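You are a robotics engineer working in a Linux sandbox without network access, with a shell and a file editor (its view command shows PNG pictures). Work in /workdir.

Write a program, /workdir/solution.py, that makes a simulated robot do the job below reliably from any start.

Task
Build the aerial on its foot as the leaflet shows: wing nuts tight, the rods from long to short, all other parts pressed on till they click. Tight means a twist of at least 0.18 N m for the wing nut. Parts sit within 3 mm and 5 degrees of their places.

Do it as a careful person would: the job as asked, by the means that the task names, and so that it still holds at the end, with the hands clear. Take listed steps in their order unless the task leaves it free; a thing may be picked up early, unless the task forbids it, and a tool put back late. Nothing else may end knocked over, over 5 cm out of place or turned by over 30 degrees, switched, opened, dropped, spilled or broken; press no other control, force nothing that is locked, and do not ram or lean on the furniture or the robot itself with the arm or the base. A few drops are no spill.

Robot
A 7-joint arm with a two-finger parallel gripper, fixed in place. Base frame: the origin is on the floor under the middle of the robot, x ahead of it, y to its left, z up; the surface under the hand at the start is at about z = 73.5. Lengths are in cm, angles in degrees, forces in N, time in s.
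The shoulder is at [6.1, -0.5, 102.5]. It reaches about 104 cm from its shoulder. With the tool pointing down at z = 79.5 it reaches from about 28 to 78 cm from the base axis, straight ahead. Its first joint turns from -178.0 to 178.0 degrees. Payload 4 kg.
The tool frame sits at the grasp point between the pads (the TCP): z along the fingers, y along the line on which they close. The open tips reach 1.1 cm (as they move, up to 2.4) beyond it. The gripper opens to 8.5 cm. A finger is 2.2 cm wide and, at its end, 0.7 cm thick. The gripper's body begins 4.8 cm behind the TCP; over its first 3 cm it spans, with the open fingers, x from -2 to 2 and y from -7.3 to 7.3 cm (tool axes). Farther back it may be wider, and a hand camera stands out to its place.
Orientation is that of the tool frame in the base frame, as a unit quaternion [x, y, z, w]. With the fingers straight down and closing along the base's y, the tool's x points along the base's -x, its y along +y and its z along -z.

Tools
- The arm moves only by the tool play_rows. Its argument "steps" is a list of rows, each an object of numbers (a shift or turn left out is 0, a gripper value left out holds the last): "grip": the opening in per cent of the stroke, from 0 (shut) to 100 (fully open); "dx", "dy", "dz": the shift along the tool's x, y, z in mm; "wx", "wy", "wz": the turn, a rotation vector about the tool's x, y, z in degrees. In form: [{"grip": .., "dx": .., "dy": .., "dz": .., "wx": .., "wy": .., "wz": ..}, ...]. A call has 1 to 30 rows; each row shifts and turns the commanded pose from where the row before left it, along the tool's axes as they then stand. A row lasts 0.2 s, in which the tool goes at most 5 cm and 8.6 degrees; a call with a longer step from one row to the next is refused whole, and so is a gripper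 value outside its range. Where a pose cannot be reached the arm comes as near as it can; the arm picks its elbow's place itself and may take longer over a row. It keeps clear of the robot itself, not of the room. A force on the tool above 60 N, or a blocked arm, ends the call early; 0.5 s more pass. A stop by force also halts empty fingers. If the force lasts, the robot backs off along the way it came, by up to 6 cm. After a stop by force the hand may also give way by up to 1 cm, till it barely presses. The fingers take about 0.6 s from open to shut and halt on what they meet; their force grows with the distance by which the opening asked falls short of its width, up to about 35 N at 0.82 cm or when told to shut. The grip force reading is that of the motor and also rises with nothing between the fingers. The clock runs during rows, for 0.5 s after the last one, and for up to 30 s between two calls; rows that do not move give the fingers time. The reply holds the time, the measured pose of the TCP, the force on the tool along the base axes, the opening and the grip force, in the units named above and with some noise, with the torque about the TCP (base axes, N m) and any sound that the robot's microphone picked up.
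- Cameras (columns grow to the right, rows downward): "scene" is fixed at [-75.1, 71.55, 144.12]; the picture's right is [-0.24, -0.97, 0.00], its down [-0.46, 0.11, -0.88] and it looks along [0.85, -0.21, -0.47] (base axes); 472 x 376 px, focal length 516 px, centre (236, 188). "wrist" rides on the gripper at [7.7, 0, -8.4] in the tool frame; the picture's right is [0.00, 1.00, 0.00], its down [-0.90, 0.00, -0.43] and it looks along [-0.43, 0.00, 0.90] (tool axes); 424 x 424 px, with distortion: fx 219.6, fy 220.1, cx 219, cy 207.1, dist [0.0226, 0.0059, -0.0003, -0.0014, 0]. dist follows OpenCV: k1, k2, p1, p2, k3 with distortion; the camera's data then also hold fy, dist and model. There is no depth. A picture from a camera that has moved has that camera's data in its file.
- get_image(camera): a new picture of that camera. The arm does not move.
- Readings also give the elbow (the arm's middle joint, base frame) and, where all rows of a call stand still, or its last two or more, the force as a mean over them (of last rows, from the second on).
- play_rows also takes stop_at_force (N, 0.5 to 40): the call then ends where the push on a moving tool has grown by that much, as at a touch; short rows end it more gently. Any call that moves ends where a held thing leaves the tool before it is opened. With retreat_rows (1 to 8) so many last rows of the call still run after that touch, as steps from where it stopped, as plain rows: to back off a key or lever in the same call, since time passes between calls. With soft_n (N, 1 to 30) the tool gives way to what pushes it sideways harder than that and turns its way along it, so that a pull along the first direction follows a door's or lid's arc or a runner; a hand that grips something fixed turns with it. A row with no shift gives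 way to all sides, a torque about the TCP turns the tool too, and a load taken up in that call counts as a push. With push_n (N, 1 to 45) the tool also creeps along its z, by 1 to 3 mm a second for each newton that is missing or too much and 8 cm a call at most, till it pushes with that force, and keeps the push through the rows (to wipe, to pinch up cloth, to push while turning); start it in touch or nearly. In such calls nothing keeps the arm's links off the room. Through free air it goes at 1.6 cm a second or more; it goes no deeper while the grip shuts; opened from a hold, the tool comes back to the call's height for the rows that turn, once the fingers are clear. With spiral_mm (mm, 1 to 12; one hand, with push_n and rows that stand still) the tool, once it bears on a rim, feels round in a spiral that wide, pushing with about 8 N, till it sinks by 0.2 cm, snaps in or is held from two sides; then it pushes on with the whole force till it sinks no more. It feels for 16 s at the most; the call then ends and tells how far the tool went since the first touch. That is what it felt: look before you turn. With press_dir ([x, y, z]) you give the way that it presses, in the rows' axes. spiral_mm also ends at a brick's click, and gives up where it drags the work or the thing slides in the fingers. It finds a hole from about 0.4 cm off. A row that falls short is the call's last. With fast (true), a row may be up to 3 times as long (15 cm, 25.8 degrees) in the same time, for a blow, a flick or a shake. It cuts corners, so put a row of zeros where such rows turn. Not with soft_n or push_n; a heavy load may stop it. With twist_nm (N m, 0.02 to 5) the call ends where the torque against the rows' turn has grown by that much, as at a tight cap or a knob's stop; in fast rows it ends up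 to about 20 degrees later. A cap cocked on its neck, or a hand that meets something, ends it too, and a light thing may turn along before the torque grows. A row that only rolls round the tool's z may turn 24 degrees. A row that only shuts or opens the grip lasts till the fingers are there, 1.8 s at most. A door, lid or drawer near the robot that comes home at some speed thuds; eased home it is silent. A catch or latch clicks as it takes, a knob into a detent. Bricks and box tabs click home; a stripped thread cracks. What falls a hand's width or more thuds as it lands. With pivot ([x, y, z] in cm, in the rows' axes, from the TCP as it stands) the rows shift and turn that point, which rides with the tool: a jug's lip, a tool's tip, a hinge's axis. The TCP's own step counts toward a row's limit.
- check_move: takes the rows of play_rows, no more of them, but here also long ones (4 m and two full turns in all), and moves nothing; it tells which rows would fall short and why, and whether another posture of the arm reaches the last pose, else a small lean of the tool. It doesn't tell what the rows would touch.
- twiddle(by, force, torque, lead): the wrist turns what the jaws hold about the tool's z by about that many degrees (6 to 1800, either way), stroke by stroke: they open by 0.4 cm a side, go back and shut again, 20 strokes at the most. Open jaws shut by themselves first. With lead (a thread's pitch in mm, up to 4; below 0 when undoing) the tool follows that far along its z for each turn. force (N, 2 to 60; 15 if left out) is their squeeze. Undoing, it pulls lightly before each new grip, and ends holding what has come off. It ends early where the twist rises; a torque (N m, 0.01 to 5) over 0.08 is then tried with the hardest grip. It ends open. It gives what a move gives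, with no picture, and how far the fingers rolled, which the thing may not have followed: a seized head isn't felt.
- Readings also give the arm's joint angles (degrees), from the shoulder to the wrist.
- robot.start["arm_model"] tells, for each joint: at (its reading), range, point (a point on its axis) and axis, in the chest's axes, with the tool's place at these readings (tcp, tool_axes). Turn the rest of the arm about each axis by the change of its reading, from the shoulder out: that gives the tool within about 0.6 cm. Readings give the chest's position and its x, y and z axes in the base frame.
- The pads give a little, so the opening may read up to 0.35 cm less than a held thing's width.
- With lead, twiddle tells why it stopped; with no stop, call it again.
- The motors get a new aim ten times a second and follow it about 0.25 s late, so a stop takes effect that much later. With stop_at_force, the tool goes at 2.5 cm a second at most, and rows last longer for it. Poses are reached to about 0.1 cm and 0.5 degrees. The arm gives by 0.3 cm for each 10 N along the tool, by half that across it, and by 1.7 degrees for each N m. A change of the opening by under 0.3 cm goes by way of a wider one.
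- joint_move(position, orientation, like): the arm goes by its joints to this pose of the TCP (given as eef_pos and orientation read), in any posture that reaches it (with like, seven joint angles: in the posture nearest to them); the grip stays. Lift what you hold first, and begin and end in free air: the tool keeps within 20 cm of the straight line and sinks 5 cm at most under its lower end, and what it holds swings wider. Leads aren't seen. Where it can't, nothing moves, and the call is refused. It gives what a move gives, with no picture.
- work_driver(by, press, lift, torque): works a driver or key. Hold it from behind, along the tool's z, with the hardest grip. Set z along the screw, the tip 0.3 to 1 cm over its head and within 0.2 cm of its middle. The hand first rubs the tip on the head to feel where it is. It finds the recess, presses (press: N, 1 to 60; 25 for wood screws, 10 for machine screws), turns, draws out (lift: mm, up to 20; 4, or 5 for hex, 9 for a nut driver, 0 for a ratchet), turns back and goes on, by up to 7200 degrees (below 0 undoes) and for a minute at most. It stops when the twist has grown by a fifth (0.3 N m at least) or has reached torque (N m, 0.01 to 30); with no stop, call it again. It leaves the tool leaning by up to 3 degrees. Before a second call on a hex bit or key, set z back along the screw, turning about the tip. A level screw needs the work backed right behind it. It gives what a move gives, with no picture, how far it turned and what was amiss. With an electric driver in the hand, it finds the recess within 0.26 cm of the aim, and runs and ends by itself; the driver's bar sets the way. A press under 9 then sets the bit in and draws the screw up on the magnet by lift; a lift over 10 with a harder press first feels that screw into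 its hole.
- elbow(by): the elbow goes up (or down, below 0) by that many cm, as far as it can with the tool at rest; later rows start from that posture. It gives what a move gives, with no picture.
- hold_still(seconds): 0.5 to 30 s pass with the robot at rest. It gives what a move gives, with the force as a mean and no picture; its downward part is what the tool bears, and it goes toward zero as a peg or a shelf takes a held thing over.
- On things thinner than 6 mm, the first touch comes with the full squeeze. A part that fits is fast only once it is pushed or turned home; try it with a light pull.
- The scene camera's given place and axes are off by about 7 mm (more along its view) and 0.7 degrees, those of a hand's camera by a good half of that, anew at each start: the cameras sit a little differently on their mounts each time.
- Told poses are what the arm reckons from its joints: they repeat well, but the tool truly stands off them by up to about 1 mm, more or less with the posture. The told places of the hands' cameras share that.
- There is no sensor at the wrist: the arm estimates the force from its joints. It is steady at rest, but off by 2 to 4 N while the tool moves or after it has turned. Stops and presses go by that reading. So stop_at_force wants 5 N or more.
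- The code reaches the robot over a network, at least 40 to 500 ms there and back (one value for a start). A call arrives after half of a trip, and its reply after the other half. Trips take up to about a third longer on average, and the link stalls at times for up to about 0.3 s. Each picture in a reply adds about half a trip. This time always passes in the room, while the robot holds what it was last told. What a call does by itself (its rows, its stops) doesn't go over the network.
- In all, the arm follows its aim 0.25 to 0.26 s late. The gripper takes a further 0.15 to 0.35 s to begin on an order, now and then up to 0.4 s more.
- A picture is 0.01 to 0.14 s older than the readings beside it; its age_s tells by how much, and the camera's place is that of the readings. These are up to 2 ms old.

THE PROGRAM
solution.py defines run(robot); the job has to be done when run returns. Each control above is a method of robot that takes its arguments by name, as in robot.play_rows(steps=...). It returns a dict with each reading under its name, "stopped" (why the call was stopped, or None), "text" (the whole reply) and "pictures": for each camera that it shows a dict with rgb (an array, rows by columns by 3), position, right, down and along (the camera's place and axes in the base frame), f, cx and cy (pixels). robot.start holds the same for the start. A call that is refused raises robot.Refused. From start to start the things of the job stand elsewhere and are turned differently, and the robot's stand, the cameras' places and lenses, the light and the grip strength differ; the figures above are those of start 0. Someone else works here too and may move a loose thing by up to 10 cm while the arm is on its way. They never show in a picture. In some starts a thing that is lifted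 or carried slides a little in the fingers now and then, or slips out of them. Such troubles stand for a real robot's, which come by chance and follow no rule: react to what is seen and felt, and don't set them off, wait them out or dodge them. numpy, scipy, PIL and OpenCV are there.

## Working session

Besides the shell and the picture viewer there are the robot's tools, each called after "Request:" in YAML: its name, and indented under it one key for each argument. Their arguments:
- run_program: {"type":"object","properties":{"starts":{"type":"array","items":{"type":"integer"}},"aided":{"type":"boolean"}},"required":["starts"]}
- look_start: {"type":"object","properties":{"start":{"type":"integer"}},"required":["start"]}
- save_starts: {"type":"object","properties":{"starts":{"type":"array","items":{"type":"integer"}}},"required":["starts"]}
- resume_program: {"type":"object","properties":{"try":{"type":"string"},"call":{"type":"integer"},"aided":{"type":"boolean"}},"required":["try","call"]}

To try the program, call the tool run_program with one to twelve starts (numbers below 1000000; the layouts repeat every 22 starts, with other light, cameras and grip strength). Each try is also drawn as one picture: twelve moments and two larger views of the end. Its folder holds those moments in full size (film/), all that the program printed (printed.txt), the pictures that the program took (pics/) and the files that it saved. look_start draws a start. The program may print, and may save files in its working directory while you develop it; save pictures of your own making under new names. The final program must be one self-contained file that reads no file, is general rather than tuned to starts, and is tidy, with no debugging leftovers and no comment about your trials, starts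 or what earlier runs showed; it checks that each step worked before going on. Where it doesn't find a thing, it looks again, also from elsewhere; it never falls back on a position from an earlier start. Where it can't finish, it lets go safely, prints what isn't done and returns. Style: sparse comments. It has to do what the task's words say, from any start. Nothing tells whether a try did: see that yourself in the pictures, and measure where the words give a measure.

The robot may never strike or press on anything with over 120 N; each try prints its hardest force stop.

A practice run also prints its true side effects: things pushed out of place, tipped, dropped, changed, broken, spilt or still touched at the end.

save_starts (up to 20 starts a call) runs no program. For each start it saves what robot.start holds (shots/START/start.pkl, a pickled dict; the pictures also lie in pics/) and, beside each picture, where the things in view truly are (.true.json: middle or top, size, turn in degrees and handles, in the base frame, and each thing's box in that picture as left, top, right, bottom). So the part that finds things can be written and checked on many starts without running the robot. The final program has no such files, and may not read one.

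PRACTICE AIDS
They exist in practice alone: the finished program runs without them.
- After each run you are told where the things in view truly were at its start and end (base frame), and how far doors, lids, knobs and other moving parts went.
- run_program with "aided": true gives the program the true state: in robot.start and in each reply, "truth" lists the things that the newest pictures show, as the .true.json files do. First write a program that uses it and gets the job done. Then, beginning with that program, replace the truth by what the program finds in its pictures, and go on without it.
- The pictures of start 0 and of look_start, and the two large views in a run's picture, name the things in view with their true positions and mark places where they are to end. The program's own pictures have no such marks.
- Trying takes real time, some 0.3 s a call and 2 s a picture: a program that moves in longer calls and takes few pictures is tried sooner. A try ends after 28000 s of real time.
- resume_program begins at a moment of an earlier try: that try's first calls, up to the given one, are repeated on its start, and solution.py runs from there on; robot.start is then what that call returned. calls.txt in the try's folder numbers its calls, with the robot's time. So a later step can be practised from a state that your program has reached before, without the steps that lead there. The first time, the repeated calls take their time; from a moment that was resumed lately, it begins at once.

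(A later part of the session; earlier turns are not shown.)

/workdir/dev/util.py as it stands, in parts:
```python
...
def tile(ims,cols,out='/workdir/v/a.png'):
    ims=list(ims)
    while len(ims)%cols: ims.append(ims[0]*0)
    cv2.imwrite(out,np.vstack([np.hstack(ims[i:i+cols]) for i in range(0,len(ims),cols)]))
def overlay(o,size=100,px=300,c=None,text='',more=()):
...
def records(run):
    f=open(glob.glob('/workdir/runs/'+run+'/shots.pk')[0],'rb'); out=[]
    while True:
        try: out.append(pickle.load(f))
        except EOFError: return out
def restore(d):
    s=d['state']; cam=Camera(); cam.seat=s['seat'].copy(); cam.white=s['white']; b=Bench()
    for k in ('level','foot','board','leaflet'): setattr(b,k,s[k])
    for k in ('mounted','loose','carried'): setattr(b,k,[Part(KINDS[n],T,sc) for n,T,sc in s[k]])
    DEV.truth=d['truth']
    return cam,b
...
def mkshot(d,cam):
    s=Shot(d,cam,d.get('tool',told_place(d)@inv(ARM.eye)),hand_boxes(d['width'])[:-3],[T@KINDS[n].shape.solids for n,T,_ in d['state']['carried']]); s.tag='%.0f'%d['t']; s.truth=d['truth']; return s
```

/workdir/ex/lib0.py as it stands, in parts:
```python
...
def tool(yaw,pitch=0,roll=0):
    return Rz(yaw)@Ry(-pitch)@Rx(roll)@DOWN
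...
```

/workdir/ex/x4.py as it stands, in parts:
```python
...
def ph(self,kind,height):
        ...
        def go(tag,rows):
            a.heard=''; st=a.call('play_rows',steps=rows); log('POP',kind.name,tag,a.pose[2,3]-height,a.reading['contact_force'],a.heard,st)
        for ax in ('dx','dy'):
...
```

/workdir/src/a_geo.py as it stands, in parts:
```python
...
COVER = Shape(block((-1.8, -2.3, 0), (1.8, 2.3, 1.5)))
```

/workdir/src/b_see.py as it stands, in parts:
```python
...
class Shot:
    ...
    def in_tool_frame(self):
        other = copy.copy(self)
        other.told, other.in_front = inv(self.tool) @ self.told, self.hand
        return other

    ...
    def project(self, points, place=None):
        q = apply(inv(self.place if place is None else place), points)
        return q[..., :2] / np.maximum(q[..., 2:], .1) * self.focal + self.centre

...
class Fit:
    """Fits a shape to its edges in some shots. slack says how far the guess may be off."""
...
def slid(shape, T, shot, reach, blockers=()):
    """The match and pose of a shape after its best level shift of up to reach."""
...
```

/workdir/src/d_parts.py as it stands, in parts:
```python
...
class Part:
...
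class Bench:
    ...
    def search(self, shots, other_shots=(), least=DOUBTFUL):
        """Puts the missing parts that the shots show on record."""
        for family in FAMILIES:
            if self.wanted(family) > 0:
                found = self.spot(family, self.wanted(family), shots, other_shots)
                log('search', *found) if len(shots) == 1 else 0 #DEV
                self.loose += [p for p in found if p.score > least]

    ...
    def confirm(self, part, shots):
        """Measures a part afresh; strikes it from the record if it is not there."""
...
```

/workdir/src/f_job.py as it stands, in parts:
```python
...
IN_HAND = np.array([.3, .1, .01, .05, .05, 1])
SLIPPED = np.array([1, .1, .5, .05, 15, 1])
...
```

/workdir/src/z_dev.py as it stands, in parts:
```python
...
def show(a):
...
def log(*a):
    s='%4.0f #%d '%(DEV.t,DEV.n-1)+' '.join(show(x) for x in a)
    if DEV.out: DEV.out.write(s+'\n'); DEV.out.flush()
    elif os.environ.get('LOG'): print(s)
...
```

```bash
cd /workdir; cat > dev/n1.py <<'E'
import re,sys
for st in sys.argv[1:]:
    print('==',st); out=[]; k=0
    for l in open(f'/workdir/runs/021_start{st}/log.txt'):
        m=re.match(r' *\d+ #\d+ (run|step|hold|open \S+|SEIZE\d|later) (\d+) wd(\S+) w (\S+) (\S+) T (\S+)(.*)',l)
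        if not m: continue
        tag,t,wd,w,F,T,tr=m.groups(); ys=re.findall(r'(\w) y(\S+) t(\S+)',tr)
        y='/'.join(a[1]+('t'+a[2] if a[0]=='c' else '') for a in ys)
        if tag[0]=='S': out.append(f'\n{tag} {t} {y}:')
        elif tag=='step' and (float(w)>1.56 or float(F)>1): out.append(f'[{t} w{w} F{float(F):.0f} T{T} {y}]')
        elif tag[0]=='o': out.append(f'({tag[5:]} {y})')
    print(' '.join(out).replace('0.','.')[:2600])
E
python3 dev/n1.py 8 11 17
```

```text
== 8

SEIZE1 1895 -29/-45t0/-23: [1935 w1.51 F1 T-.10 -29/-45t0/-57] [1975 w1.51 F1 T-.38 -29/-45t0/-96] [2035 w1.51 F1 T-.42 -29/-45t0/-157] [2075 w1.51 F2 T.16 -29/-45t0/163] 
SEIZE0 1897 -29/-45t0/100: [2037 w1.55 F1 T-.47 -156/-45t0/100] [2077 w1.55 F1 T.14 164/-45t0/100] [2197 w1.60 F1 T-.31 44/-44t0/100] [2217 w1.64 F2 T-.31 25/-44t0/100] [2247 w1.72 F6 T.41 -2/-45t0/100] (.25 -3/-45t0/100) [2267 w1.76 F10 T.41 -21/-45t0/100] (.33 -22/-45t0/100) [2277 w1.89 F14 T.46 -29/-45t0/100] (.42 -30/-45t0/100) [2287 w1.89 F14 T.41 -38/-45t0/100] (.48 -39/-45t0/100) 
SEIZE1 2135 -39/-45t0/115: [2195 w1.64 F5 T-.13 -39/-45t0/106] [2205 w1.68 F6 T-.13 -39/-45t0/97] [2215 w1.68 F6 T-.19 -39/-45t0/87] [2225 w1.72 F6 T-.10 -39/-45t0/78] (.23 -39/-45t0/77) [2245 w1.72 F8 T-.15 -39/-45t0/58] (.07 -39/-45t0/58) [2285 w1.81 F10 T-.11 -39/-45t0/39] (.25 -39/-45t0/39) [2295 w1.85 F14 T.02 -39/-45t0/30] (.48 -39/-45t0/29) 
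SEIZE0 2287 -39/-45t0/29: [2327 w2.12 F24 T.56 -40/-45t0/29] (.72 -41/-45t0/29)
== 11

SEIZE1 1897 150/-45t0/156: [1957 w1.56 F1 T.18 150/-45t0/103] [2017 w1.56 F1 T.41 150/-45t0/43] [2037 w1.56 F1 T.29 150/-45t0/23] [2077 w1.60 F1 T.09 150/-45t0/-16] [2097 w1.60 F1 T.20 150/-45t0/-37] [2137 w1.60 F0 T.12 150/-45t0/-77] 
SEIZE0 1898 151/-45t0/-77: [1998 w1.56 F1 T.33 63/-45t0/-77] [2078 w1.48 F1 T-.08 -18/-45t0/-77] [2138 w1.48 F2 T.30 -78/-45t0/-77] [2178 w1.52 F1 T.20 -118/-45t0/-77] [2198 w1.52 F2 T.34 -138/-45t0/-77] [2218 w1.56 F2 T.37 -157/-45t0/-77] [2238 w1.64 F4 T.33 -175/-45t0/-77] [2248 w1.72 F5 T.13 177/-45t0/-77] (.24 176/-45t0/-77) [2258 w1.76 F8 T.38 167/-45t0/-77] (.28 167/-45t0/-77) [2268 w1.84 F11 T.34 159/-45t0/-77] (.28 158/-45t0/-77) [2278 w1.84 F11 T.42 149/-45t0/-77] (.18 149/-45t0/-77) [2288 w2.08 F19 T.53 146/-45t0/-77] (.42 145/-45t0/-77) [2298 w2.16 F23 T.79 136/-45t0/-77] (.32 135/-45t0/-77) [2308 w2.28 F26 T.43 129/-45t0/-77] (.44 129/-45t0/-77) [2318 w2.32 F30 T.77 121/-45t0/-77] (.39 120/-45t0/-77) [2328 w2.60 F30 T.72 119/-45t0/-77] (.25 119/-45t0/-77) [2338 w2.80 F30 T.65 119/-45t0/-77] (.31 118/-45t0/-77) [2348 w2.92 F30 T.65 118/-45t0/-77] (.35 118/-45t0/-77) [2358 w3.00 F30 T.40 118/-45t0/-77] (.09 118/-45t0/-77) [2368 w2.96 F30 T.58 117/-45t0/-77] (.28 117/-45t0/-77) [2378 w2.96 F30 T.38 117/-45t0/-77] (.27 117/-45t0/-77) [2388 w2.88 F30 T.27 117/-45t0/-77] (-.04 117/-45t0/-77) [2398 w2.68 F30 T-.10 118/-45t0/-77] (-.15 118/-45t0/-77) [2408 w2.36 F28 T-.03 119/-45t0/-77] (-.32 119/-45t0/-77) [2418 w1.84 F11 T-.20 120/-45t0/-77] (-.11 121/-45t0/-77) [2448 w1.72 F2 T-.05 121/-45t0/-77] (-.04 121/-45t0/-77) [2508 w1.92 F12 T.54 121/-45t0/-77] (.40 120/-45t0/-77) [2518 w2.04 F18 T.90 113/-45t0/-77] (.50 112/-45t0/-77) 
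SEIZE1 2137 112/-45t0/-67: [2197 w1.80 F8 T.25 112/-45t0/-72] (.13 112/-45t0/-73) [2207 w1.80 F10 T.47 112/-45t0/-82] (.36 112/-45t0/-83) [2217 w1.76 F8 T.61 112/-45t0/-93] (.19 112/-45t0/-93) [2227 w1.80 F10 T.48 112/-45t0/-102] (.27 112/-45t0/-102) [2237 w1.84 F9 T.67 112/-46t0/-111] (.33 112/-46t0/-111) [2247 w1.84 F10 T.65 112/-46t0/-121] (.28 112/-46t0/-121) [2257 w1.80 F12 T.74 112/-46t0/-131] (.36 112/-46t0/-132) [2267 w1.92 F16 T.82 112/-46t0/-139] (.51 112/-46t0/-140) 
SEIZE0 2518 112/-46t0/-140: [2578 w1.96 F16 T.61 112/-46t0/-140] (.20 112/-46t0/-140) [2588 w2.00 F22 T.80 111/-47t0/-141] (.57 111/-47t0/-141)
== 17

SEIZE1 1885 -64/90t0/112: [1925 w1.51 F2 T.22 -64/90t0/77] [1985 w1.51 F1 T-.06 -64/90t0/18] 
SEIZE0 1886 -68/90t0/-143: [1946 w1.51 F1 T.08 -122/90t0/-143] [2086 w1.56 F1 T.12 98/90t0/-143] [2126 w1.56 F1 T.14 58/90t0/-143] [2186 w1.56 F2 T.19 -2/91t0/-143] [2206 w1.63 F2 T.06 -21/91t0/-143] [2226 w1.72 F6 T.33 -39/91t0/-143] (.34 -39/91t0/-143) [2236 w1.77 F6 T.26 -48/91t0/-143] (.23 -48/91t0/-143) [2246 w1.89 F11 T.50 -54/90t0/-143] (.46 -55/90t0/-143) 
SEIZE1 2145 -55/90t0/-111: [2205 w1.60 F4 T.21 -55/90t0/-121] [2225 w1.63 F4 T.29 -55/90t0/-140] [2235 w1.63 F4 T.27 -55/90t0/-150] [2245 w1.68 F5 T.23 -55/90t0/-159] [2255 w1.72 F6 T.21 -55/90t0/-169] (.10 -55/90t0/-169) [2265 w1.72 F5 T.14 -55/90t0/-178] (.05 -55/90t0/-178) [2275 w1.72 F7 T.36 -55/90t0/172] (.20 -55/90t0/171) [2285 w1.80 F7 T.35 -55/90t0/164] (.24 -55/90t0/163) [2295 w1.84 F9 T.45 -55/90t0/154] (.20 -55/90t0/154) [2305 w1.84 F12 T.63 -55/90t0/145] (.30 -55/90t0/144) [2315 w1.92 F13 T.58 -55/90t0/136] (.51 -55/90t0/135) 
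SEIZE0 2246 -65/90t0/135: [2266 w2.19 F22 T.56 -66/90t0/135] (.40 -66/90t0/135) [2276 w2.12 F19 T.47 -67/89t0/135] (.28 -67/89t0/135) [2286 w2.01 F20 T.35 -67/90t1/135] (.14 -66/91t0/136) [2296 w2.12 F21 T-.09 -61/96t0/141] (.09 -61/96t0/141) [2346 w1.51 F2 T.22 -63/94t0/139] [2366 w1.51 F2 T.23 -68/89t0/134] [2416 w1.68 F6 T-.05 -57/100t1/145] [2426 w1.63 F5 T-.12 -58/99t0/144] [2436 w1.63 F4 T-.01 -58/98t0/143] [2446 w1.60 F4 T-.06 -59/98t0/143] [2466 w1.77 F7 T.07 -59/98t0/143] (-.07 -59/98t0/143) [2476 w1.77 F8 T.11 -59/98t0/143] (-.07 -59/98t0/143) [2486 w1.60 F4 T.20 -59/98t0/143] [2526 w1.56 F3 T.13 -59/98t2/143] [2626 w1.56 F4 T.00 -61/96t0/141] [2646 w1.51 F2 T-.15 -61/96t0/141] [2706 w1.51 F2 T.11 -60/96t1/142] [2986 w1.51 F2 T.03 -80/77t0/122] [3026 w1.92 F13 T.50 -80/77t0/122] (.39 -80/77t0/122) [3036 w1.89 F12 T.29 -86/72t1/117] (.28 -89/68t0/113) [3046 w1.77 F10 T.31 -96/61t0/106] (.29 -96/61t0/106) [3056 w1.89 F13 T.33 -98/59t0/105] (.30 -98/59t0/105) [3066 w2.01 F16 T.31 -100/57t0/103] (.15 -100/57t0/102) [3076 w2.04 F18 T.21 -104/53t0/98] (.15 -104/53t0/98) [3086 w2.04 F17 T.10 -108/49t0/95] (.19 -108/49t0/94) [3096 w2.07 F21 T.23 -113/44t0/89] (.21 -114/44t0/89) [3106 w2.07 F20 T.33 -116/41t0/86] (.07 -116/41t0/86) [3116 w2.04 F18 T.24 -120/37t0/82] (.07 -121/37t0/82) [3156 w1.60 F4 T.32 -121/37t0/82] [3176 w1.56 F1 T.21 -140/19t1/65] [3196 w1.48 F1 T.16 -162/19t1/65]
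```

```bash
cd /workdir && python3 dev/n1.py 3 13 20 | cut -c1-620; grep -B3 -A1 TROUBLE runs/021_start3/log.txt | head -12 | cut -c1-160
```

```text
== 3

SEIZE1 1903 -38/-45t0/-30: [1943 w1.57 F1 T-.19 -38/-45t0/-57] [1963 w1.57 F1 T-.20 -38/-45t0/-77] [1983 w1.57 F1 T-.08 -38/-45t0/-97] [2003 w1.57 F1 T-.20 -38/-45t0/-117] [2023 w1.57 F1 T-.24 -38/-45t0/-137] [2043 w1.57 F1 T-.19 -38/-45t0/-156] [2063 w1.57 F0 T-.15 -38/-45t0/-177] [2083 w1.57 F1 T-.08 -38/-45t0/163] [2103 w1.57 F1 T-.14 -38/-45t0/143] [2123 w1.57 F0 T-.17 -38/-45t0/124] [2143 w1.57 F0 T-.24 -38/-45t0/103] 
SEIZE0 1904 -38/-45t0/103: [2164 w1.57 F0 T-.12 83/-45t0/103] [2184 w1.57 F2 T-.06 63/-45t0/103] [2204 w1.57 F1 T-.09 43/-45t0/103] [2224 w1.61 F2 T-.06 24/-45t0/103] [2234 w1.65 F3 T-.12 15/-45t0/103] [2254 w1.68 F5 T.14 -4/-45t0/103] [2264 w1.71 F8 T.05 -13/-45t0/103] (.06 -13/-45t0/103) [2274 w1.89 F13 T.36 -18/-45t0/103] (.38 -19/-45t0/103) [2284 w1.96 F16 T.38 -26/-45t0/103] (.32 -27/-45t0/103) [2294 w2.03 F19 T.31 -31/-45t0/103] (.35 -33/-45t0/103) [2304 w1.99 F19 T.26 -33/-45t0/102] (.25 -34/-46t0/102) [2314 w1.99 F17 T.20 -36/-47t0/101] (.31 -36/-48t0/100) [2324 w2.03 F20 T.05 -37/-49t0/99] (.23 -38/-49t0
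== 13

SEIZE1 1897 150/133t0/-29: [1917 w1.51 F1 T.03 150/133t0/-39] [1937 w1.51 F1 T.09 150/133t0/-59] [1977 w1.51 F1 T.10 150/133t0/-99] [2117 w1.51 F1 T.05 150/133t0/122] 
SEIZE0 1898 151/133t0/102: [1938 w1.58 F1 T.04 123/133t0/102] [1958 w1.58 F1 T.03 103/133t0/102] [1978 w1.58 F1 T.11 83/133t0/102] [1998 w1.58 F1 T.15 63/133t0/102] [2018 w1.58 F1 T.11 43/133t0/102] [2038 w1.58 F0 T.11 23/133t0/102] [2058 w1.58 F1 T.05 3/133t0/102] [2098 w1.51 F2 T.06 -38/133t0/102] [2138 w1.51 F1 T.07 -78/133t0/102] [2198 w1.55 F1 T.12 -138/134t0/102] [2218 w1.58 F2 T.09 -157/134t0/102] [2238 w1.73 F4 T.29 -174/134t0/102] (.13 -175/134t0/102) [2258 w1.80 F7 T.32 167/134t0/102] (.24 167/134t0/102) [2268 w1.91 F9 T.25 160/134t0/102] (.27 160/134t0/102) [2278 w2.02 F12 T.35 152/134t0/102] (.22 151/
SEIZE1 2137 -179/153t0/96: 
SEIZE0 3008 -179/153t0/94:
== 20

SEIZE1 1887 -19/135t0/157: [1967 w1.51 F1 T.10 -19/135t0/83] [2007 w1.56 F1 T.07 -19/135t0/43] [2027 w1.51 F1 T.20 -19/135t0/23] [2067 w1.56 F1 T.18 -19/135t0/-17] [2127 w1.56 F1 T.20 -19/135t0/-77] 
SEIZE0 1888 -23/135t0/-97: [2028 w1.51 F1 T.10 -158/135t0/-97] [2068 w1.51 F1 T.12 163/135t0/-97] [2128 w1.56 F1 T.11 103/135t0/-97] [2168 w1.56 F1 T.03 63/135t0/-97] [2188 w1.56 F1 T.07 43/135t0/-97] [2208 w1.61 F3 T.20 25/135t0/-97] [2228 w1.68 F6 T.08 6/135t0/-97] [2238 w1.73 F7 T.20 -2/135t0/-97] (.05 -3/135t0/-97) [2248 w1.85 F14 T.34 -10/135t0/-97] (.37 -10/135t0/-97) [2258 w1.80 F13 T.46 -21/135t0/-97] (.36 -22/135t0/-97) [2268 w1.87 F14 T.34 -29/135t0/-97] (.07 -30/135t0/-97) [2278 w2.04 F23 T.55 -36/134t0/-97] (.65 -37/134t0/-97) 
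SEIZE1 2147 -37/134t0/-65: [2207 w1.68 F5 T.33 -37/134t0/-74] [2217 w1.68 F5 T.25 -37/134t0/-84] [2227 w1.68 F5 T.35 -37/134t0/-93] [2237 w1.73 F6 T.28 -37/134t0/-103] (.12 -37/134t0/-103) [2257 w1.75 F7 T.38 -37/134t0/-122] (.30 -37/134t0/-123) [2267 w1.75 F8 T.31 -37/134t0/-132] (.12 -37/134t0/-132) [2277 w1.80 F9 T.64 -37/134t0/-141] (.42 -37/134t0/-142) [2287 w1.80 F12 T.59 -37/134t0/-150] (.34 -37/134t0/-151) [2297 w1.80 F12 T.47 -37/134t0/-160] (.43 -37/134t0/-161) [2307 w1.80 F14 T.53 -37/134t0/-170] (.49 -37/134t0/-171) 
SEIZE0 2278 -37/134t0/-171: [2318 w1.80 F15 T.38 -40/131t0/-174] (.33 -40/131t0/-174) [2328 w1.97 F23 T.41 -41/131t0/-174] (.33 -41/131t0/-174) [2338 w1.99 F26 T.55 -41/131t0/-174] (.37 -41/131t0/-174) [2348 w2.09 F25 T.42 -42/130t0/-175] (.42 -42/130t0/-175) [2358 w2.11 F25 T.20 -42/129t0/-176] (.00 -43/129t0/-176) [2368 w2.81 F0 T.13 -44/128t0/-177] (.01 -44/128t0/-177) [2388 w1.51 F1 T.43 -45/127t5/-178] [2408 w1.61 F3 T.44 -82/128t6/-177] [2418 w1.61 F3 T.22 -92/128t7/-177] [2458 w1.51 F3 T.23 -101/118t0/175] [2478 w1.51 F3 T.21 -105/114t0/171]
 814 #52 step 2954 wd-45 w 1.50 0.00 T -0.23 w y-95 t0 z85.3 c y-24 t0 z83.9 w y120 t0 z85.3
 815 #52 step 2974 wd-65 w 1.50 0.00 T -0.28 w y-95 t0 z85.3 c y-24 t0 z83.9 w y120 t0 z85.3
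 823 #52 step 2994 wd95 w 1.50 0.00 T -0.22 w y-92 t0 z85.3 c y-21 t0 z83.9 w y123 t0 z85.3
 867 #52 TROUBLE a move was refused (row 1 steps farther than a row can; nothing moved)
 868 #52 TROUBLE a move fell short
 877 #53 search <wing n 0.46 (28.5,30.3) t0 e-2.95,-6.85,-0.01 y-79>
--
 896 #58 search
 903 #59 search
 906 #60 search
 906 #60 TROUBLE no wing nut is in sight
 915 #61 search
```

```bash
cd /workdir && grep POP runs/021_start17/log.txt | cut -d' ' -f4- | sed 's/None//; s/POP//; s/, /,/g' | cut -c1-60 | paste - - ; for s in 17 8 11 13 20; do echo $s; grep "HEARD" runs/021_start$s/log.txt | tr '\n' ';'; done
```

```text
 balun dx 1 0.03 [-1.7,1.8,-0.3]  	 balun back 0.03 [-1.5,1.8,-0.6]  
 balun dx 2 0.03 [-2.9,3.3,0.5]  	balun back 0.03 [0.1,1.6,-0.6]  
balun dx 3 0.05 [-3.4,3.9,0.0]  	balun back 0.06 [-2.6,1.0,-1.4]  
balun dy 1 0.06 [-1.8,2.1,-1.6]  	balun back 0.06 [-2.0,2.2,-1.7]  
balun dy 2 0.07 [0.6,3.2,-2.2] pop 	balun back 0.06 [-0.9,1.2,-1.5] snap 
balun dy 3 0.08 [4.2,2.4,-2.5]  	balun back 0.06 [0.2,0.5,-1.5]  
balun up 0.16 [0.2,-0.2,-1.0] pop 	balun up 0.27 [0.3,-0.6,-1.5]  
balun up 0.47 [-0.5,-0.9,-1.0]  	balun up 0.59 [0.0,-1.2,-1.3]  
balun down 0.39 [-1.2,-0.9,0.9]  	balun down 0.27 [-0.1,-1.1,0.8]  
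balun down 0.13 [-0.4,-2.1,1.9]  	balun down 0.02 [-1.7,-1.4,2.6] snap 
balun twice 0.02 [-0.8,0.0,2.6]  	cover dx 1 0.03 [-0.2,1.3,2.3]  
cover back 0.03 [-0.3,1.2,2.2]  	cover dx 2 0.03 [-0.9,3.4,2.1]  
cover back 0.03 [2.0,1.4,0.6]  	cover dx 3 0.03 [-1.0,3.1,1.7]  
cover back 0.03 [1.1,1.0,1.3]  	cover dy 1 0.03 [1.1,1.3,1.5]  
cover back 0.03 [1.1,1.2,1.5]  	cover dy 2 0.03 [3.7,2.2,1.1]  
cover back 0.03 [1.8,1.1,0.8]  	cover dy 3 0.05 [3.4,2.7,-1.6] pop 
cover back 0.08 [-0.2,-0.1,0.4]  	cover up 0.17 [-0.6,-0.4,-0.1]  
cover up 0.27 [-0.4,-0.6,0.2]  	cover up 0.43 [-0.8,-0.7,0.4]  
cover up 0.52 [-1.2,-0.4,0.2]  	cover down 0.38 [-0.7,-0.1,-0.6]  
cover down 0.23 [-0.9,-1.1,0.0]  	cover down 0.14 [-0.7,-1.3,1.2]  
cover down 0.10 [-1.1,-1.4,3.7]  	cover twice 0.11 [-0.9,-1.6,3.2]  
17
1005 #72 HEARD pop;1010 #72 HEARD pop;1069 #77 HEARD pop;8
 974 #68 HEARD pop; 981 #68 HEARD pop;1066 #75 HEARD pop;1327 #107 HEARD thud;1422 #120 HEARD thud;11
 978 #72 HEARD pop; 987 #72 HEARD pop;1087 #87 HEARD pop, pop;1096 #87 HEARD pop;13
1240 #79 HEARD pop;1244 #79 HEARD pop;1300 #84 HEARD pop;20
1054 #75 HEARD pop;1137 #81 HEARD pop;
```

```bash
cd /workdir && for s in 8 11 13 20; do echo "== $s"; grep POP runs/021_start$s/log.txt | python3 -c "
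import sys,re
o=[]
for l in sys.stdin:
    m=re.search(r'POP (\w+) (.*?) (\S+) \[(.*?)\] (.*)',l); F=eval(m[4]); h=m[5].replace('None','').strip()
    if h or m[2] in('up','down','twice'): o.append('%s %s z%s F%.0f/%.0f %s'%(m[1][0],m[2],m[3],(F[0]**2+F[1]**2)**.5,F[2],h.upper()))
print('; '.join(o).replace('0.','.'))"; done
```

```text
== 8
b dy 2 z.07 F4/0 POP; b back z.07 F3/-2 SNAP; b up z.07 F1/-3 ; b up z.29 F0/-1 POP; b up z.47 F1/-3 ; b up z.62 F1/-3 ; b down z.40 F1/-1 ; b down z.34 F1/-1 ; b down z.17 F0/-0 ; b down z.06 F1/2 SNAP; b twice z.06 F1/1 ; c up z.05 F1/-3 ; c up z.34 F1/0 POP; c up z.47 F0/-0 ; c up z.57 F1/-2 ; c down z.45 F0/-0 ; c down z.25 F0/1 ; c down z.14 F1/-0 ; c down z.02 F1/4 SNAP; c twice z.02 F1/2 
== 11
b back z.08 F2/-2 POP; b dx 3 z.06 F4/-1 SNAP; b back z.06 F3/-2 POP; b up z.20 F2/-2 ; b up z.30 F2/-3 ; b up z.45 F2/-3 ; b up z.56 F1/-3 ; b down z.47 F2/-2 ; b down z.34 F2/-2 ; b down z.16 F2/-1 ; b down z.06 F4/1 SNAP; b twice z.06 F1/1 ; c back z.04 F1/1 POP, POP; c dy 2 z.06 F2/1 SNAP; c up z.03 F1/-1 ; c up z.30 F1/0 POP; c up z.44 F2/-0 ; c up z.56 F1/-1 ; c down z.43 F1/-0 ; c down z.30 F1/-0 ; c down z.14 F0/2 ; c down z.04 F0/4 SNAP; c twice z.04 F1/3 
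== 13
b dy 2 z.06 F3/1 POP; b dy 3 z.06 F4/1 SNAP; b back z.06 F1/1 POP; b up z.18 F1/1 ; b up z.38 F1/1 ; b up z.47 F0/1 ; b up z.67 F1/1 ; b down z.45 F1/1 ; b down z.35 F1/2 ; b down z.17 F1/3 ; b down z.14 F1/4 ; b twice z.05 F2/3 SNAP; c up z.06 F2/-1 ; c up z.43 F2/-0 POP; c up z.46 F2/-0 ; c up z.58 F2/0 ; c down z.47 F2/0 ; c down z.24 F1/1 ; c down z.16 F1/1 ; c down z.05 F1/4 SNAP; c twice z.05 F2/2 
== 20
b up z.06 F2/-2 ; b up z.31 F0/-1 POP; b up z.39 F1/-2 ; b up z.61 F1/-2 ; b down z.41 F1/-1 ; b down z.31 F2/-1 ; b down z.14 F1/1 ; b down z.02 F1/2 SNAP; b twice z.02 F1/1 ; c up z-.02 F0/3 ; c up z-.02 F2/-1 ; c up z-.02 F3/-3 ; c up z-.01 F2/-4 ; c down z-.01 F2/-4 ; c down z-.01 F2/-0 ; c down z-.01 F3/2 ; c down z-.01 F4/5 ; c twice z-.01 F4/3 POP
```

```bash
cd /workdir && for r in 018_start1 021_start17 021_start8 021_start11 021_start13 021_start20; do echo -n "$r: "; grep -E "snap|pop" runs/$r/calls.log | python3 -c "
import sys,re
n=0;o=[]
for l in sys.stdin:
    h=re.findall('snap|pop',l); n+=h.count('snap')-h.count('pop'); o.append('%d%s=%d'%(float(l.split()[0]),''.join(x[0] for x in h),n))
print(*o)"; done; for s in 8 11 13 20; do echo == $s; grep -B4 TROUBLE runs/021_start$s/log.txt | grep -v "search *$" | grep -v "track\|^--" | cut -c1-175; done
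```

```text
018_start1: 875s=1 905s=2 1102s=3 1159ps=3 1192s=4 1224s=5 1254s=6 1284s=7 1311s=8 1448s=9
021_start17: 910s=1 961s=2 994s=3 1005p=2 1006s=3 1009p=2 1016s=3 1056s=4 1068p=3 1115s=4 1142s=5 1175s=6 1204s=7 1234s=8 1262s=9
021_start8: 885s=1 928s=2 960s=3 973p=2 975s=3 980p=2 988s=3 1045s=4 1065p=3 1073s=4 1131s=5 1247s=6 1279s=7 1495s=8 1525s=9 1597s=10
021_start11: 889s=1 912s=2 973s=3 978p=2 979s=3 987p=2 995s=3 1080s=4 1087pp=2 1090s=3 1095p=2 1101s=3 1133s=4 1180s=5 1206s=6 1253s=7 1277s=8 1356s=9
021_start13: 1155s=1 1180s=2 1229s=3 1240p=2 1242s=3 1243p=2 1258s=3 1284s=4 1300p=3 1306s=4 1339s=5 1449s=6 1477s=7 1503s=8 1527s=9 1576s=10
021_start20: 897s=1 1011s=2 1037s=3 1054p=2 1060s=3 1108s=4 1136p=3 1182s=4 1208s=5 1305s=6 1330s=7 1423s=8 1456s=9
== 8
 886 #56 down 0.05 [-1.4, -0.3, 0.8] snap
 889 #57 sits dipole 0.65 1.00 [.02 .04 .00 -.00 .00 -.10]
 889 #57 MOUNTED <dipole 1.00 (41.8,47.3) t0 e-0.05,0.08,0.03 y-0>
 892 #58 confirm <reflec 0.66 (14.4,63.7) t0 e-0.06,0.08,0.01 y0> <long r 0.64 (14.4,63.7) t0 e-58.37,42.87,-1.09 y-18>
 892 #58 TROUBLE the reflector is not where it was seen
 998 #69 sits balun 0.85 0.83 [.03 -.01 .00 -.00 -.00 .35]
 998 #69 MOUNTED <balun 1.00 (41.9,47.3) t0 e-0.05,-0.02,-0.02 y-0>
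1004 #70 confirm <cover 0.79 (56.3,50.9) t0 e0.01,0.08,0.06 y-1> <cover 0.83 (56.6,50.9) t2 e0.30,0.10,-0.52 y-1>
1004 #70 TROUBLE the fingers cannot get at the cover
1182 #90 take <long r 0.68 (71.7,-1.5) t90 e0.05,0.11,-0.03 y71 T90> move 0.70 3.10 9.00 [-7.60 65 -2.00 39 -3.50 84 54]
1208 #91 laid <long r 1.00 (69.1,-2.5) t25 e-2.54,-0.93,0.48 y-2 T90>
1218 #92 confirm <long r 1.00 (69.1,-2.5) t25 e0.56,-0.43,0.28 y-13> <short  0.31 (69.0,-1.8) t90 e-2.21,-15.76,-0.23 y-10>
1218 #92 search <long r 0.58 (68.6,-2.0) t0 e0.12,0.08,0.01 y0>
1218 #92 TROUBLE the long rod is not where it was seen
1312 #106 confirm <medium 1.00 (72.3,1.5) t0 e0.11,0.15,0.02 y0> <medium 0.66 (72.3,1.4) t0 e0.10,0.06,0.01 y-0>
1316 #107 confirm <medium 0.66 (72.3,1.4) t0 e0.10,0.06,0.01 y-0> <medium 0.55 (71.8,0.9) t0 e-0.37,-0.39,0.01 y-0>
1316 #107 take <medium 0.55 (71.8,0.9) t0 e-0.37,-0.39,0.01 y-0> mount 1.80 4.20 0.00 [.80 60 -.60 48 .50 72 44]
1327 #107 HEARD thud
1327 #107 TROUBLE the held thing left the tool; the commanded pose is now the measured one
1342 #110 confirm <medium 0.60 (72.3,12.4) t0 e0.08,0.14,0.01 y-0> <medium 0.55 (71.7,12.1) t0 e-0.50,-0.23,0.01 y-0>
1348 #111 confirm <medium 0.55 (71.7,12.1) t0 e-0.50,-0.23,0.01 y-0> <medium 0.68 (72.3,12.5) t0 e0.05,0.16,0.01 y-0>
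1357 #112 confirm <medium 0.68 (72.3,12.5) t0 e0.05,0.16,0.01 y-0> <medium 0.63 (71.7,12.1) t0 e-0.51,-0.22,0.01 y-0>
1364 #113 confirm <medium 0.63 (71.7,12.1) t0 e-0.51,-0.22,0.01 y-0> <medium 0.70 (72.3,12.5) t0 e0.05,0.17,0.01 y-0>
1370 #114 TROUBLE the medium rod looks different each time
1408 #119 confirm <medium 0.56 (72.2,12.4) t9 e-0.04,0.12,-0.37 y-1> <medium 0.63 (72.3,12.4) t0 e0.10,0.10,0.01 y-0>
1412 #120 confirm <medium 0.63 (72.3,12.4) t0 e0.10,0.10,0.01 y-0> <medium 0.71 (72.3,12.4) t0 e0.09,0.12,0.01 y-0>
1412 #120 take <medium 0.71 (72.3,12.4) t0 e0.09,0.12,0.01 y-0> mount 1.80 4.20 0.00 [11 62 2.70 43 -2.40 75 25]
1422 #120 HEARD thud
1422 #120 TROUBLE the held thing left the tool; the commanded pose is now the measured one
== 11
1009 #75 take <cover 0.75 (26.3,51.3) t0 e-0.01,0.01,0.04 y0> mount 3.60 6.00 0.00 [68 46 -1.60 81 1.60 53 -10]
1020 #77 held 0.65 0.88 [.08 -.06 -.06 -.00 .00 .34] [-.04 -.00 .21 .00 -.55 -.13]
1020 #77 TROUBLE the cover has slid in the fingers
1036 #80 take <cover 0.77 (28.2,53.2) t0 e-0.00,-0.03,0.04 y0> mount 3.60 6.00 0.00 [67 48 -.70 75 .70 56 -23]
1048 #82 held 0.69 0.88 [-.01 -.05 .02 -.00 .00 .36] [-.12 -.00 .23 -.00 .15 -.07]
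1048 #82 TROUBLE the cover has slid in the fingers
1280 #119 MOUNTED <short  1.00 (62.7,26.9) t0 e0.00,0.06,-0.04 y-0>
1285 #120 confirm <short  0.69 (91.1,5.9) t0 e0.01,-0.05,-0.01 y0> <short  0.69 (91.1,6.0) t0 e0.01,-0.03,-0.01 y0>
1290 #121 confirm <short  0.69 (91.1,6.0) t0 e0.01,-0.03,-0.01 y0> <short  0.76 (91.1,6.0) t0 e0.03,-0.04,-0.01 y0>
1290 #121 take <short  0.76 (91.1,6.0) t0 e0.03,-0.04,-0.01 y0> move 0.70 2.30 27.00 [.00 68 3.40 40 -12 46 -71]
1296 #121 TROUBLE stopped in row 6: the held thing left the tool; the commanded pose is now the measured one
== 13
 110 #19 MOUNTED <saddle 1.00 (49.9,33.0) t0 e-0.10,-0.14,0.00 y-0>
 114 #20 confirm <cover 0.77 (42.6,54.1) t0 e-0.05,-0.12,0.00 y0> <cover 0.63 (42.7,54.0) t0 e0.03,-0.23,0.00 y1>
 117 #21 confirm <cover 0.63 (42.7,54.0) t0 e0.03,-0.23,0.00 y1> <cover 0.76 (42.7,54.0) t0 e-0.02,-0.19,0.00 y0>
 117 #21 take <cover 0.76 (42.7,54.0) t0 e-0.02,-0.19,0.00 y0> move 3.60 6.00 0.00 [55 59 -2.50 52 2.50 69 62]
 122 #21 TROUBLE the fingers met something beside the cover
 125 #22 confirm <cover 0.76 (42.7,54.0) t0 e-0.02,-0.19,0.00 y0> <cover 0.15 (41.8,54.3) t0 e-0.89,0.10,0.00 y-1>
 125 #22 search <cover 0.75 (37.5,54.0) t0 e0.05,-0.16,0.00 y-0>
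 125 #22 TROUBLE the cover is not where it was seen
== 20
 900 #57 MOUNTED <dipole 1.00 (25.1,45.4) t0 e0.00,0.02,0.02 y-0>
 906 #58 confirm <reflec 0.71 (4.8,70.0) t0 e0.00,0.01,-0.01 y0> <reflec 0.65 (4.7,70.0) t0 e-0.08,0.02,-0.00 y1>
 910 #59 confirm <reflec 0.65 (4.7,70.0) t0 e-0.08,0.02,-0.00 y1> <reflec 0.63 (4.7,70.0) t0 e-0.07,0.03,-0.00 y1>
 910 #59 take <reflec 0.63 (4.7,70.0) t0 e-0.07,0.03,-0.00 y1> mount 1.80 4.20 0.00 [90 68 -2.90 32 2.80 80 87]
 918 #59 TROUBLE stopped in row 5: the held thing left the tool; the commanded pose is now the measured one
 967 #65 take <reflec 0.67 (2.2,55.6) t90 e0.03,-0.05,-0.04 y-41 T90> move 0.70 3.10 36.00 [104 65 -28 60 59 84 -42]
 986 #66 laid <reflec 1.00 (-0.8,51.9) t0 e-3.03,-3.73,0.33 y6 T90>
 986 #66 refused [61 75 -31 25 -17 110 25] [106 35 .00 83 .00 62 -1.13]
 988 #66 refused [83 55 -17 54 -7.70 86 12] [106 35 .00 83 .00 62 -1.13]
 988 #66 TROUBLE a move was refused (it found no way there; nothing moved)
1266 #105 down 0.93 [0.3, -0.2, 0.4] 
1267 #106 held 0.52 0.57 [-.29 -.00 -.06 -.00 -.01 -.24] [.02 -.01 .12 .01 -7.84 -.34]
1267 #106 seat 0.82 [-.03 -.00 .01 .00 .00 .01]
1272 #106 down 0.94 [0.1, -0.4, 0.7] 
1273 #106 TROUBLE the medium rod does not go on
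1341 #119 take <short  0.71 (66.3,-4.0) t180 e-0.00,-0.04,-0.03 y0 T180> move 0.70 1.80 9.00 [.80 47 .70 82 1.70 43 76]
1361 #120 laid <short  1.00 (61.1,3.0) t115 e-5.20,7.04,1.69 y-78 T180>
1368 #121 confirm <short  1.00 (61.1,3.0) t115 e-0.40,-1.46,0.79 y18 T90> <short  0.09 (61.9,3.3) t115 e0.45,-1.20,0.91 y14 T90>
1368 #121 search <short  0.67 (61.5,4.4) t96 e-0.04,-0.08,-0.14 y-16 T90>
1368 #121 TROUBLE the short rod is not where it was seen
```

```bash
cd /workdir && awk '$1>909 && $1<922' runs/021_start20/calls.log | sed 's/play_rows//; s/, /,/g; s/stopped in row/S/' | cut -c1-150; awk '$1>1289 && $1<1299' runs/021_start11/calls.log | sed 's/play_rows//; s/, /,/g; s/stopped in row/S/' | cut -c1-150; grep -A9 "918 #59 TROUBLE" runs/021_start20/log.txt | cut -c1-150; cat > dev/v1.py <<'E'
exec(open('/workdir/dev/util.py').read())
ims=[]
R=records('021_start8')
for n in (107,110,112):
    cam,b=restore(R[n]); s=mkshot(R[n],cam); p=min([p for p in b.loose if p.kind is medium_rod],key=lambda p:norm(p.middle-s.tool[:3,3]))
    f=Fit(p.kind.probe,p.pose,[s]); m,T=slid(p.kind.probe,p.pose,s,.7); g=Fit(p.kind.probe,T,[s]); c=s.project(p.middle)
    print(n,show(Part(p.kind,f.pose,f.score)),show(Part(p.kind,g.pose,g.score)))
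    b.confirm(p,[s,mkshot(R[n-1],cam)]); print(show(p)); g=Fit(p.kind.probe,p.pose,[s],reaches=(2,))
    ims+=[overlay(f.lines[0],110,300,c),overlay(g.lines[0],110,300,c)]
R=records('021_start11'); cam,b=restore(R[77]); s=mkshot(R[77],cam).in_tool_frame(); p=b.carried[0]
ims+=[overlay(Fit(COVER,p.pose,[s],sl).lines[0],130,300) for sl in (IN_HAND,SLIPPED)]
tile(ims,4)
E
python3 dev/v1.py
```

```text
910.2  6   [4.74,69.95,81.93] F [0.2,-2.4,-1.5] T [0.69,-0.2,0.14] w 4.2 0.1 j [90,68,-3,32,3,80,87]   
911.4  1   [4.74,70.03,79.69] F [0.1,-1.4,-1.3] T [0.53,-0.22,0.08] w 4.2 0.0 j [90,69,-3,34,3,77,87]   
913.7  7  {'stop_at_force': 7.5} [4.72,70.04,77.0] F [-0.6,-1.6,0.4] T [0.13,-0.09,0.17] w 4.2 0.0 j [90,71,-3,34,3,75,87]   
915.4  1 0.0  [4.73,70.02,76.95] F [-0.5,-0.9,-0.2] T [0.14,-0.05,0.06] w 1.8 40.3 j [90,71,-3,35,3,74,87]   
917.5  5   [4.73,68.56,92.72] F [-0.4,0.0,-0.4] T [0.12,-0.02,-0.2] w 0.0 29.5 j [90,62,-4,25,4,93,87]  S 5: the held thing left the tool; the command
918.3  1 0.0  [4.74,68.56,92.69] F [-0.6,-0.2,-0.5] T [0.18,-0.11,-0.14] w 0.0 28.7 j [90,62,-4,25,4,93,87]   
919.9  1 100.0  [4.73,68.56,92.7] F [-0.6,-0.5,-0.4] T [0.2,-0.16,-0.08] w 8.47 0.1 j [90,62,-4,25,4,93,87]   
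1289.7  7   [88.81,1.91,81.1] F [-1.8,2.8,-1.4] T [-0.29,-0.52,-0.21] w 2.28 0.0 j [0,68,3,40,-12,46,-71]   
1291.5  1   [89.9,2.22,78.96] F [-1.6,0.4,-1.9] T [0.0,-0.45,-0.06] w 2.28 0.1 j [0,72,4,35,-12,47,-72]   
1293.4  7  {'stop_at_force': 7.5} [91.05,2.5,76.63] F [1.3,0.7,1.6] T [-0.15,0.27,-0.14] w 2.28 0.0 j [0,76,4,29,-12,49,-72]   
1294.6  1 0.0  [91.15,2.46,76.64] F [0.5,0.7,0.7] T [-0.15,0.08,-0.11] w 0.68 28.9 j [0,77,4,28,-12,50,-72]   
1296.5  6   [85.16,1.18,91.12] F [0.1,1.1,-0.2] T [-0.31,-0.08,-0.32] w 0.0 24.2 j [-1,56,3,48,-12,50,-70]  S 6: the held thing left the tool; the com
1297.3  1 0.0  [85.15,1.18,91.17] F [1.6,1.3,-1.0] T [-0.27,0.12,-0.21] w 0.0 24.1 j [-1,56,3,48,-12,50,-70]   
1298.8  1 100.0  [85.15,1.17,91.16] F [1.5,1.0,-1.4] T [-0.25,0.11,-0.2] w 8.52 0.2 j [-1,56,3,48,-12,50,-70]   
 918 #59 TROUBLE stopped in row 5: the held thing left the tool; the commanded pose is now the measured one
 925 #60 search <reflec 0.70 (4.8,73.3) t180 e-0.14,0.02,-0.33 y0 T176>
 930 #61 confirm <reflec 0.70 (4.8,73.3) t180 e-0.14,0.02,-0.33 y0 T176> <reflec 0.68 (5.0,73.4) t180 e0.10,0.14,-0.33 y2 T176>
 935 #62 confirm <reflec 0.68 (5.0,73.4) t180 e0.10,0.14,-0.33 y2 T176> <reflec 0.58 (4.9,73.4) t180 e0.00,0.07,-0.33 y1 T176>
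 935 #62 take <reflec 0.58 (4.9,73.4) t180 e0.00,0.07,-0.33 y1 T176> move 0.70 3.10 9.00 [93 64 -3.30 43 4.50 64 81]
 953 #63 laid <reflec 1.00 (1.7,55.5) t115 e-3.05,-14.47,1.71 y-88>
 962 #64 confirm <reflec 1.00 (1.7,55.5) t115 e-0.45,-0.07,0.81 y-9 T90> <reflec 0.63 (2.2,55.6) t90 e0.01,-0.04,-0.04 y11 T90>
 967 #65 confirm <reflec 0.63 (2.2,55.6) t90 e0.01,-0.04,-0.04 y11 T90> <reflec 0.67 (2.2,55.6) t90 e0.03,-0.05,-0.04 y-41 T90>
 967 #65 take <reflec 0.67 (2.2,55.6) t90 e0.03,-0.05,-0.04 y-41 T90> move 0.70 3.10 36.00 [104 65 -28 60 59 84 -42]
 986 #66 laid <reflec 1.00 (-0.8,51.9) t0 e-3.03,-3.73,0.33 y6 T90>
107 <medium 0.69 (72.3,1.4) t0 e0.10,0.07,0.01 y-0> <medium 0.68 (71.8,0.9) t0 e-0.37,-0.39,0.01 y-0>
<medium 0.55 (71.8,0.9) t0 e-0.37,-0.39,0.01 y-0>
110 <medium 0.65 (72.2,12.5) t0 e0.05,0.15,0.01 y-0> <medium 0.60 (71.7,12.1) t0 e-0.51,-0.23,0.01 y-0>
<medium 0.55 (71.7,12.1) t0 e-0.50,-0.23,0.01 y-0>
112 <medium 0.65 (72.3,12.5) t0 e0.09,0.18,0.01 y-0> <medium 0.62 (71.7,12.1) t0 e-0.50,-0.22,0.01 y-0>
<medium 0.62 (71.7,12.1) t0 e-0.51,-0.22,0.01 y-0>
```

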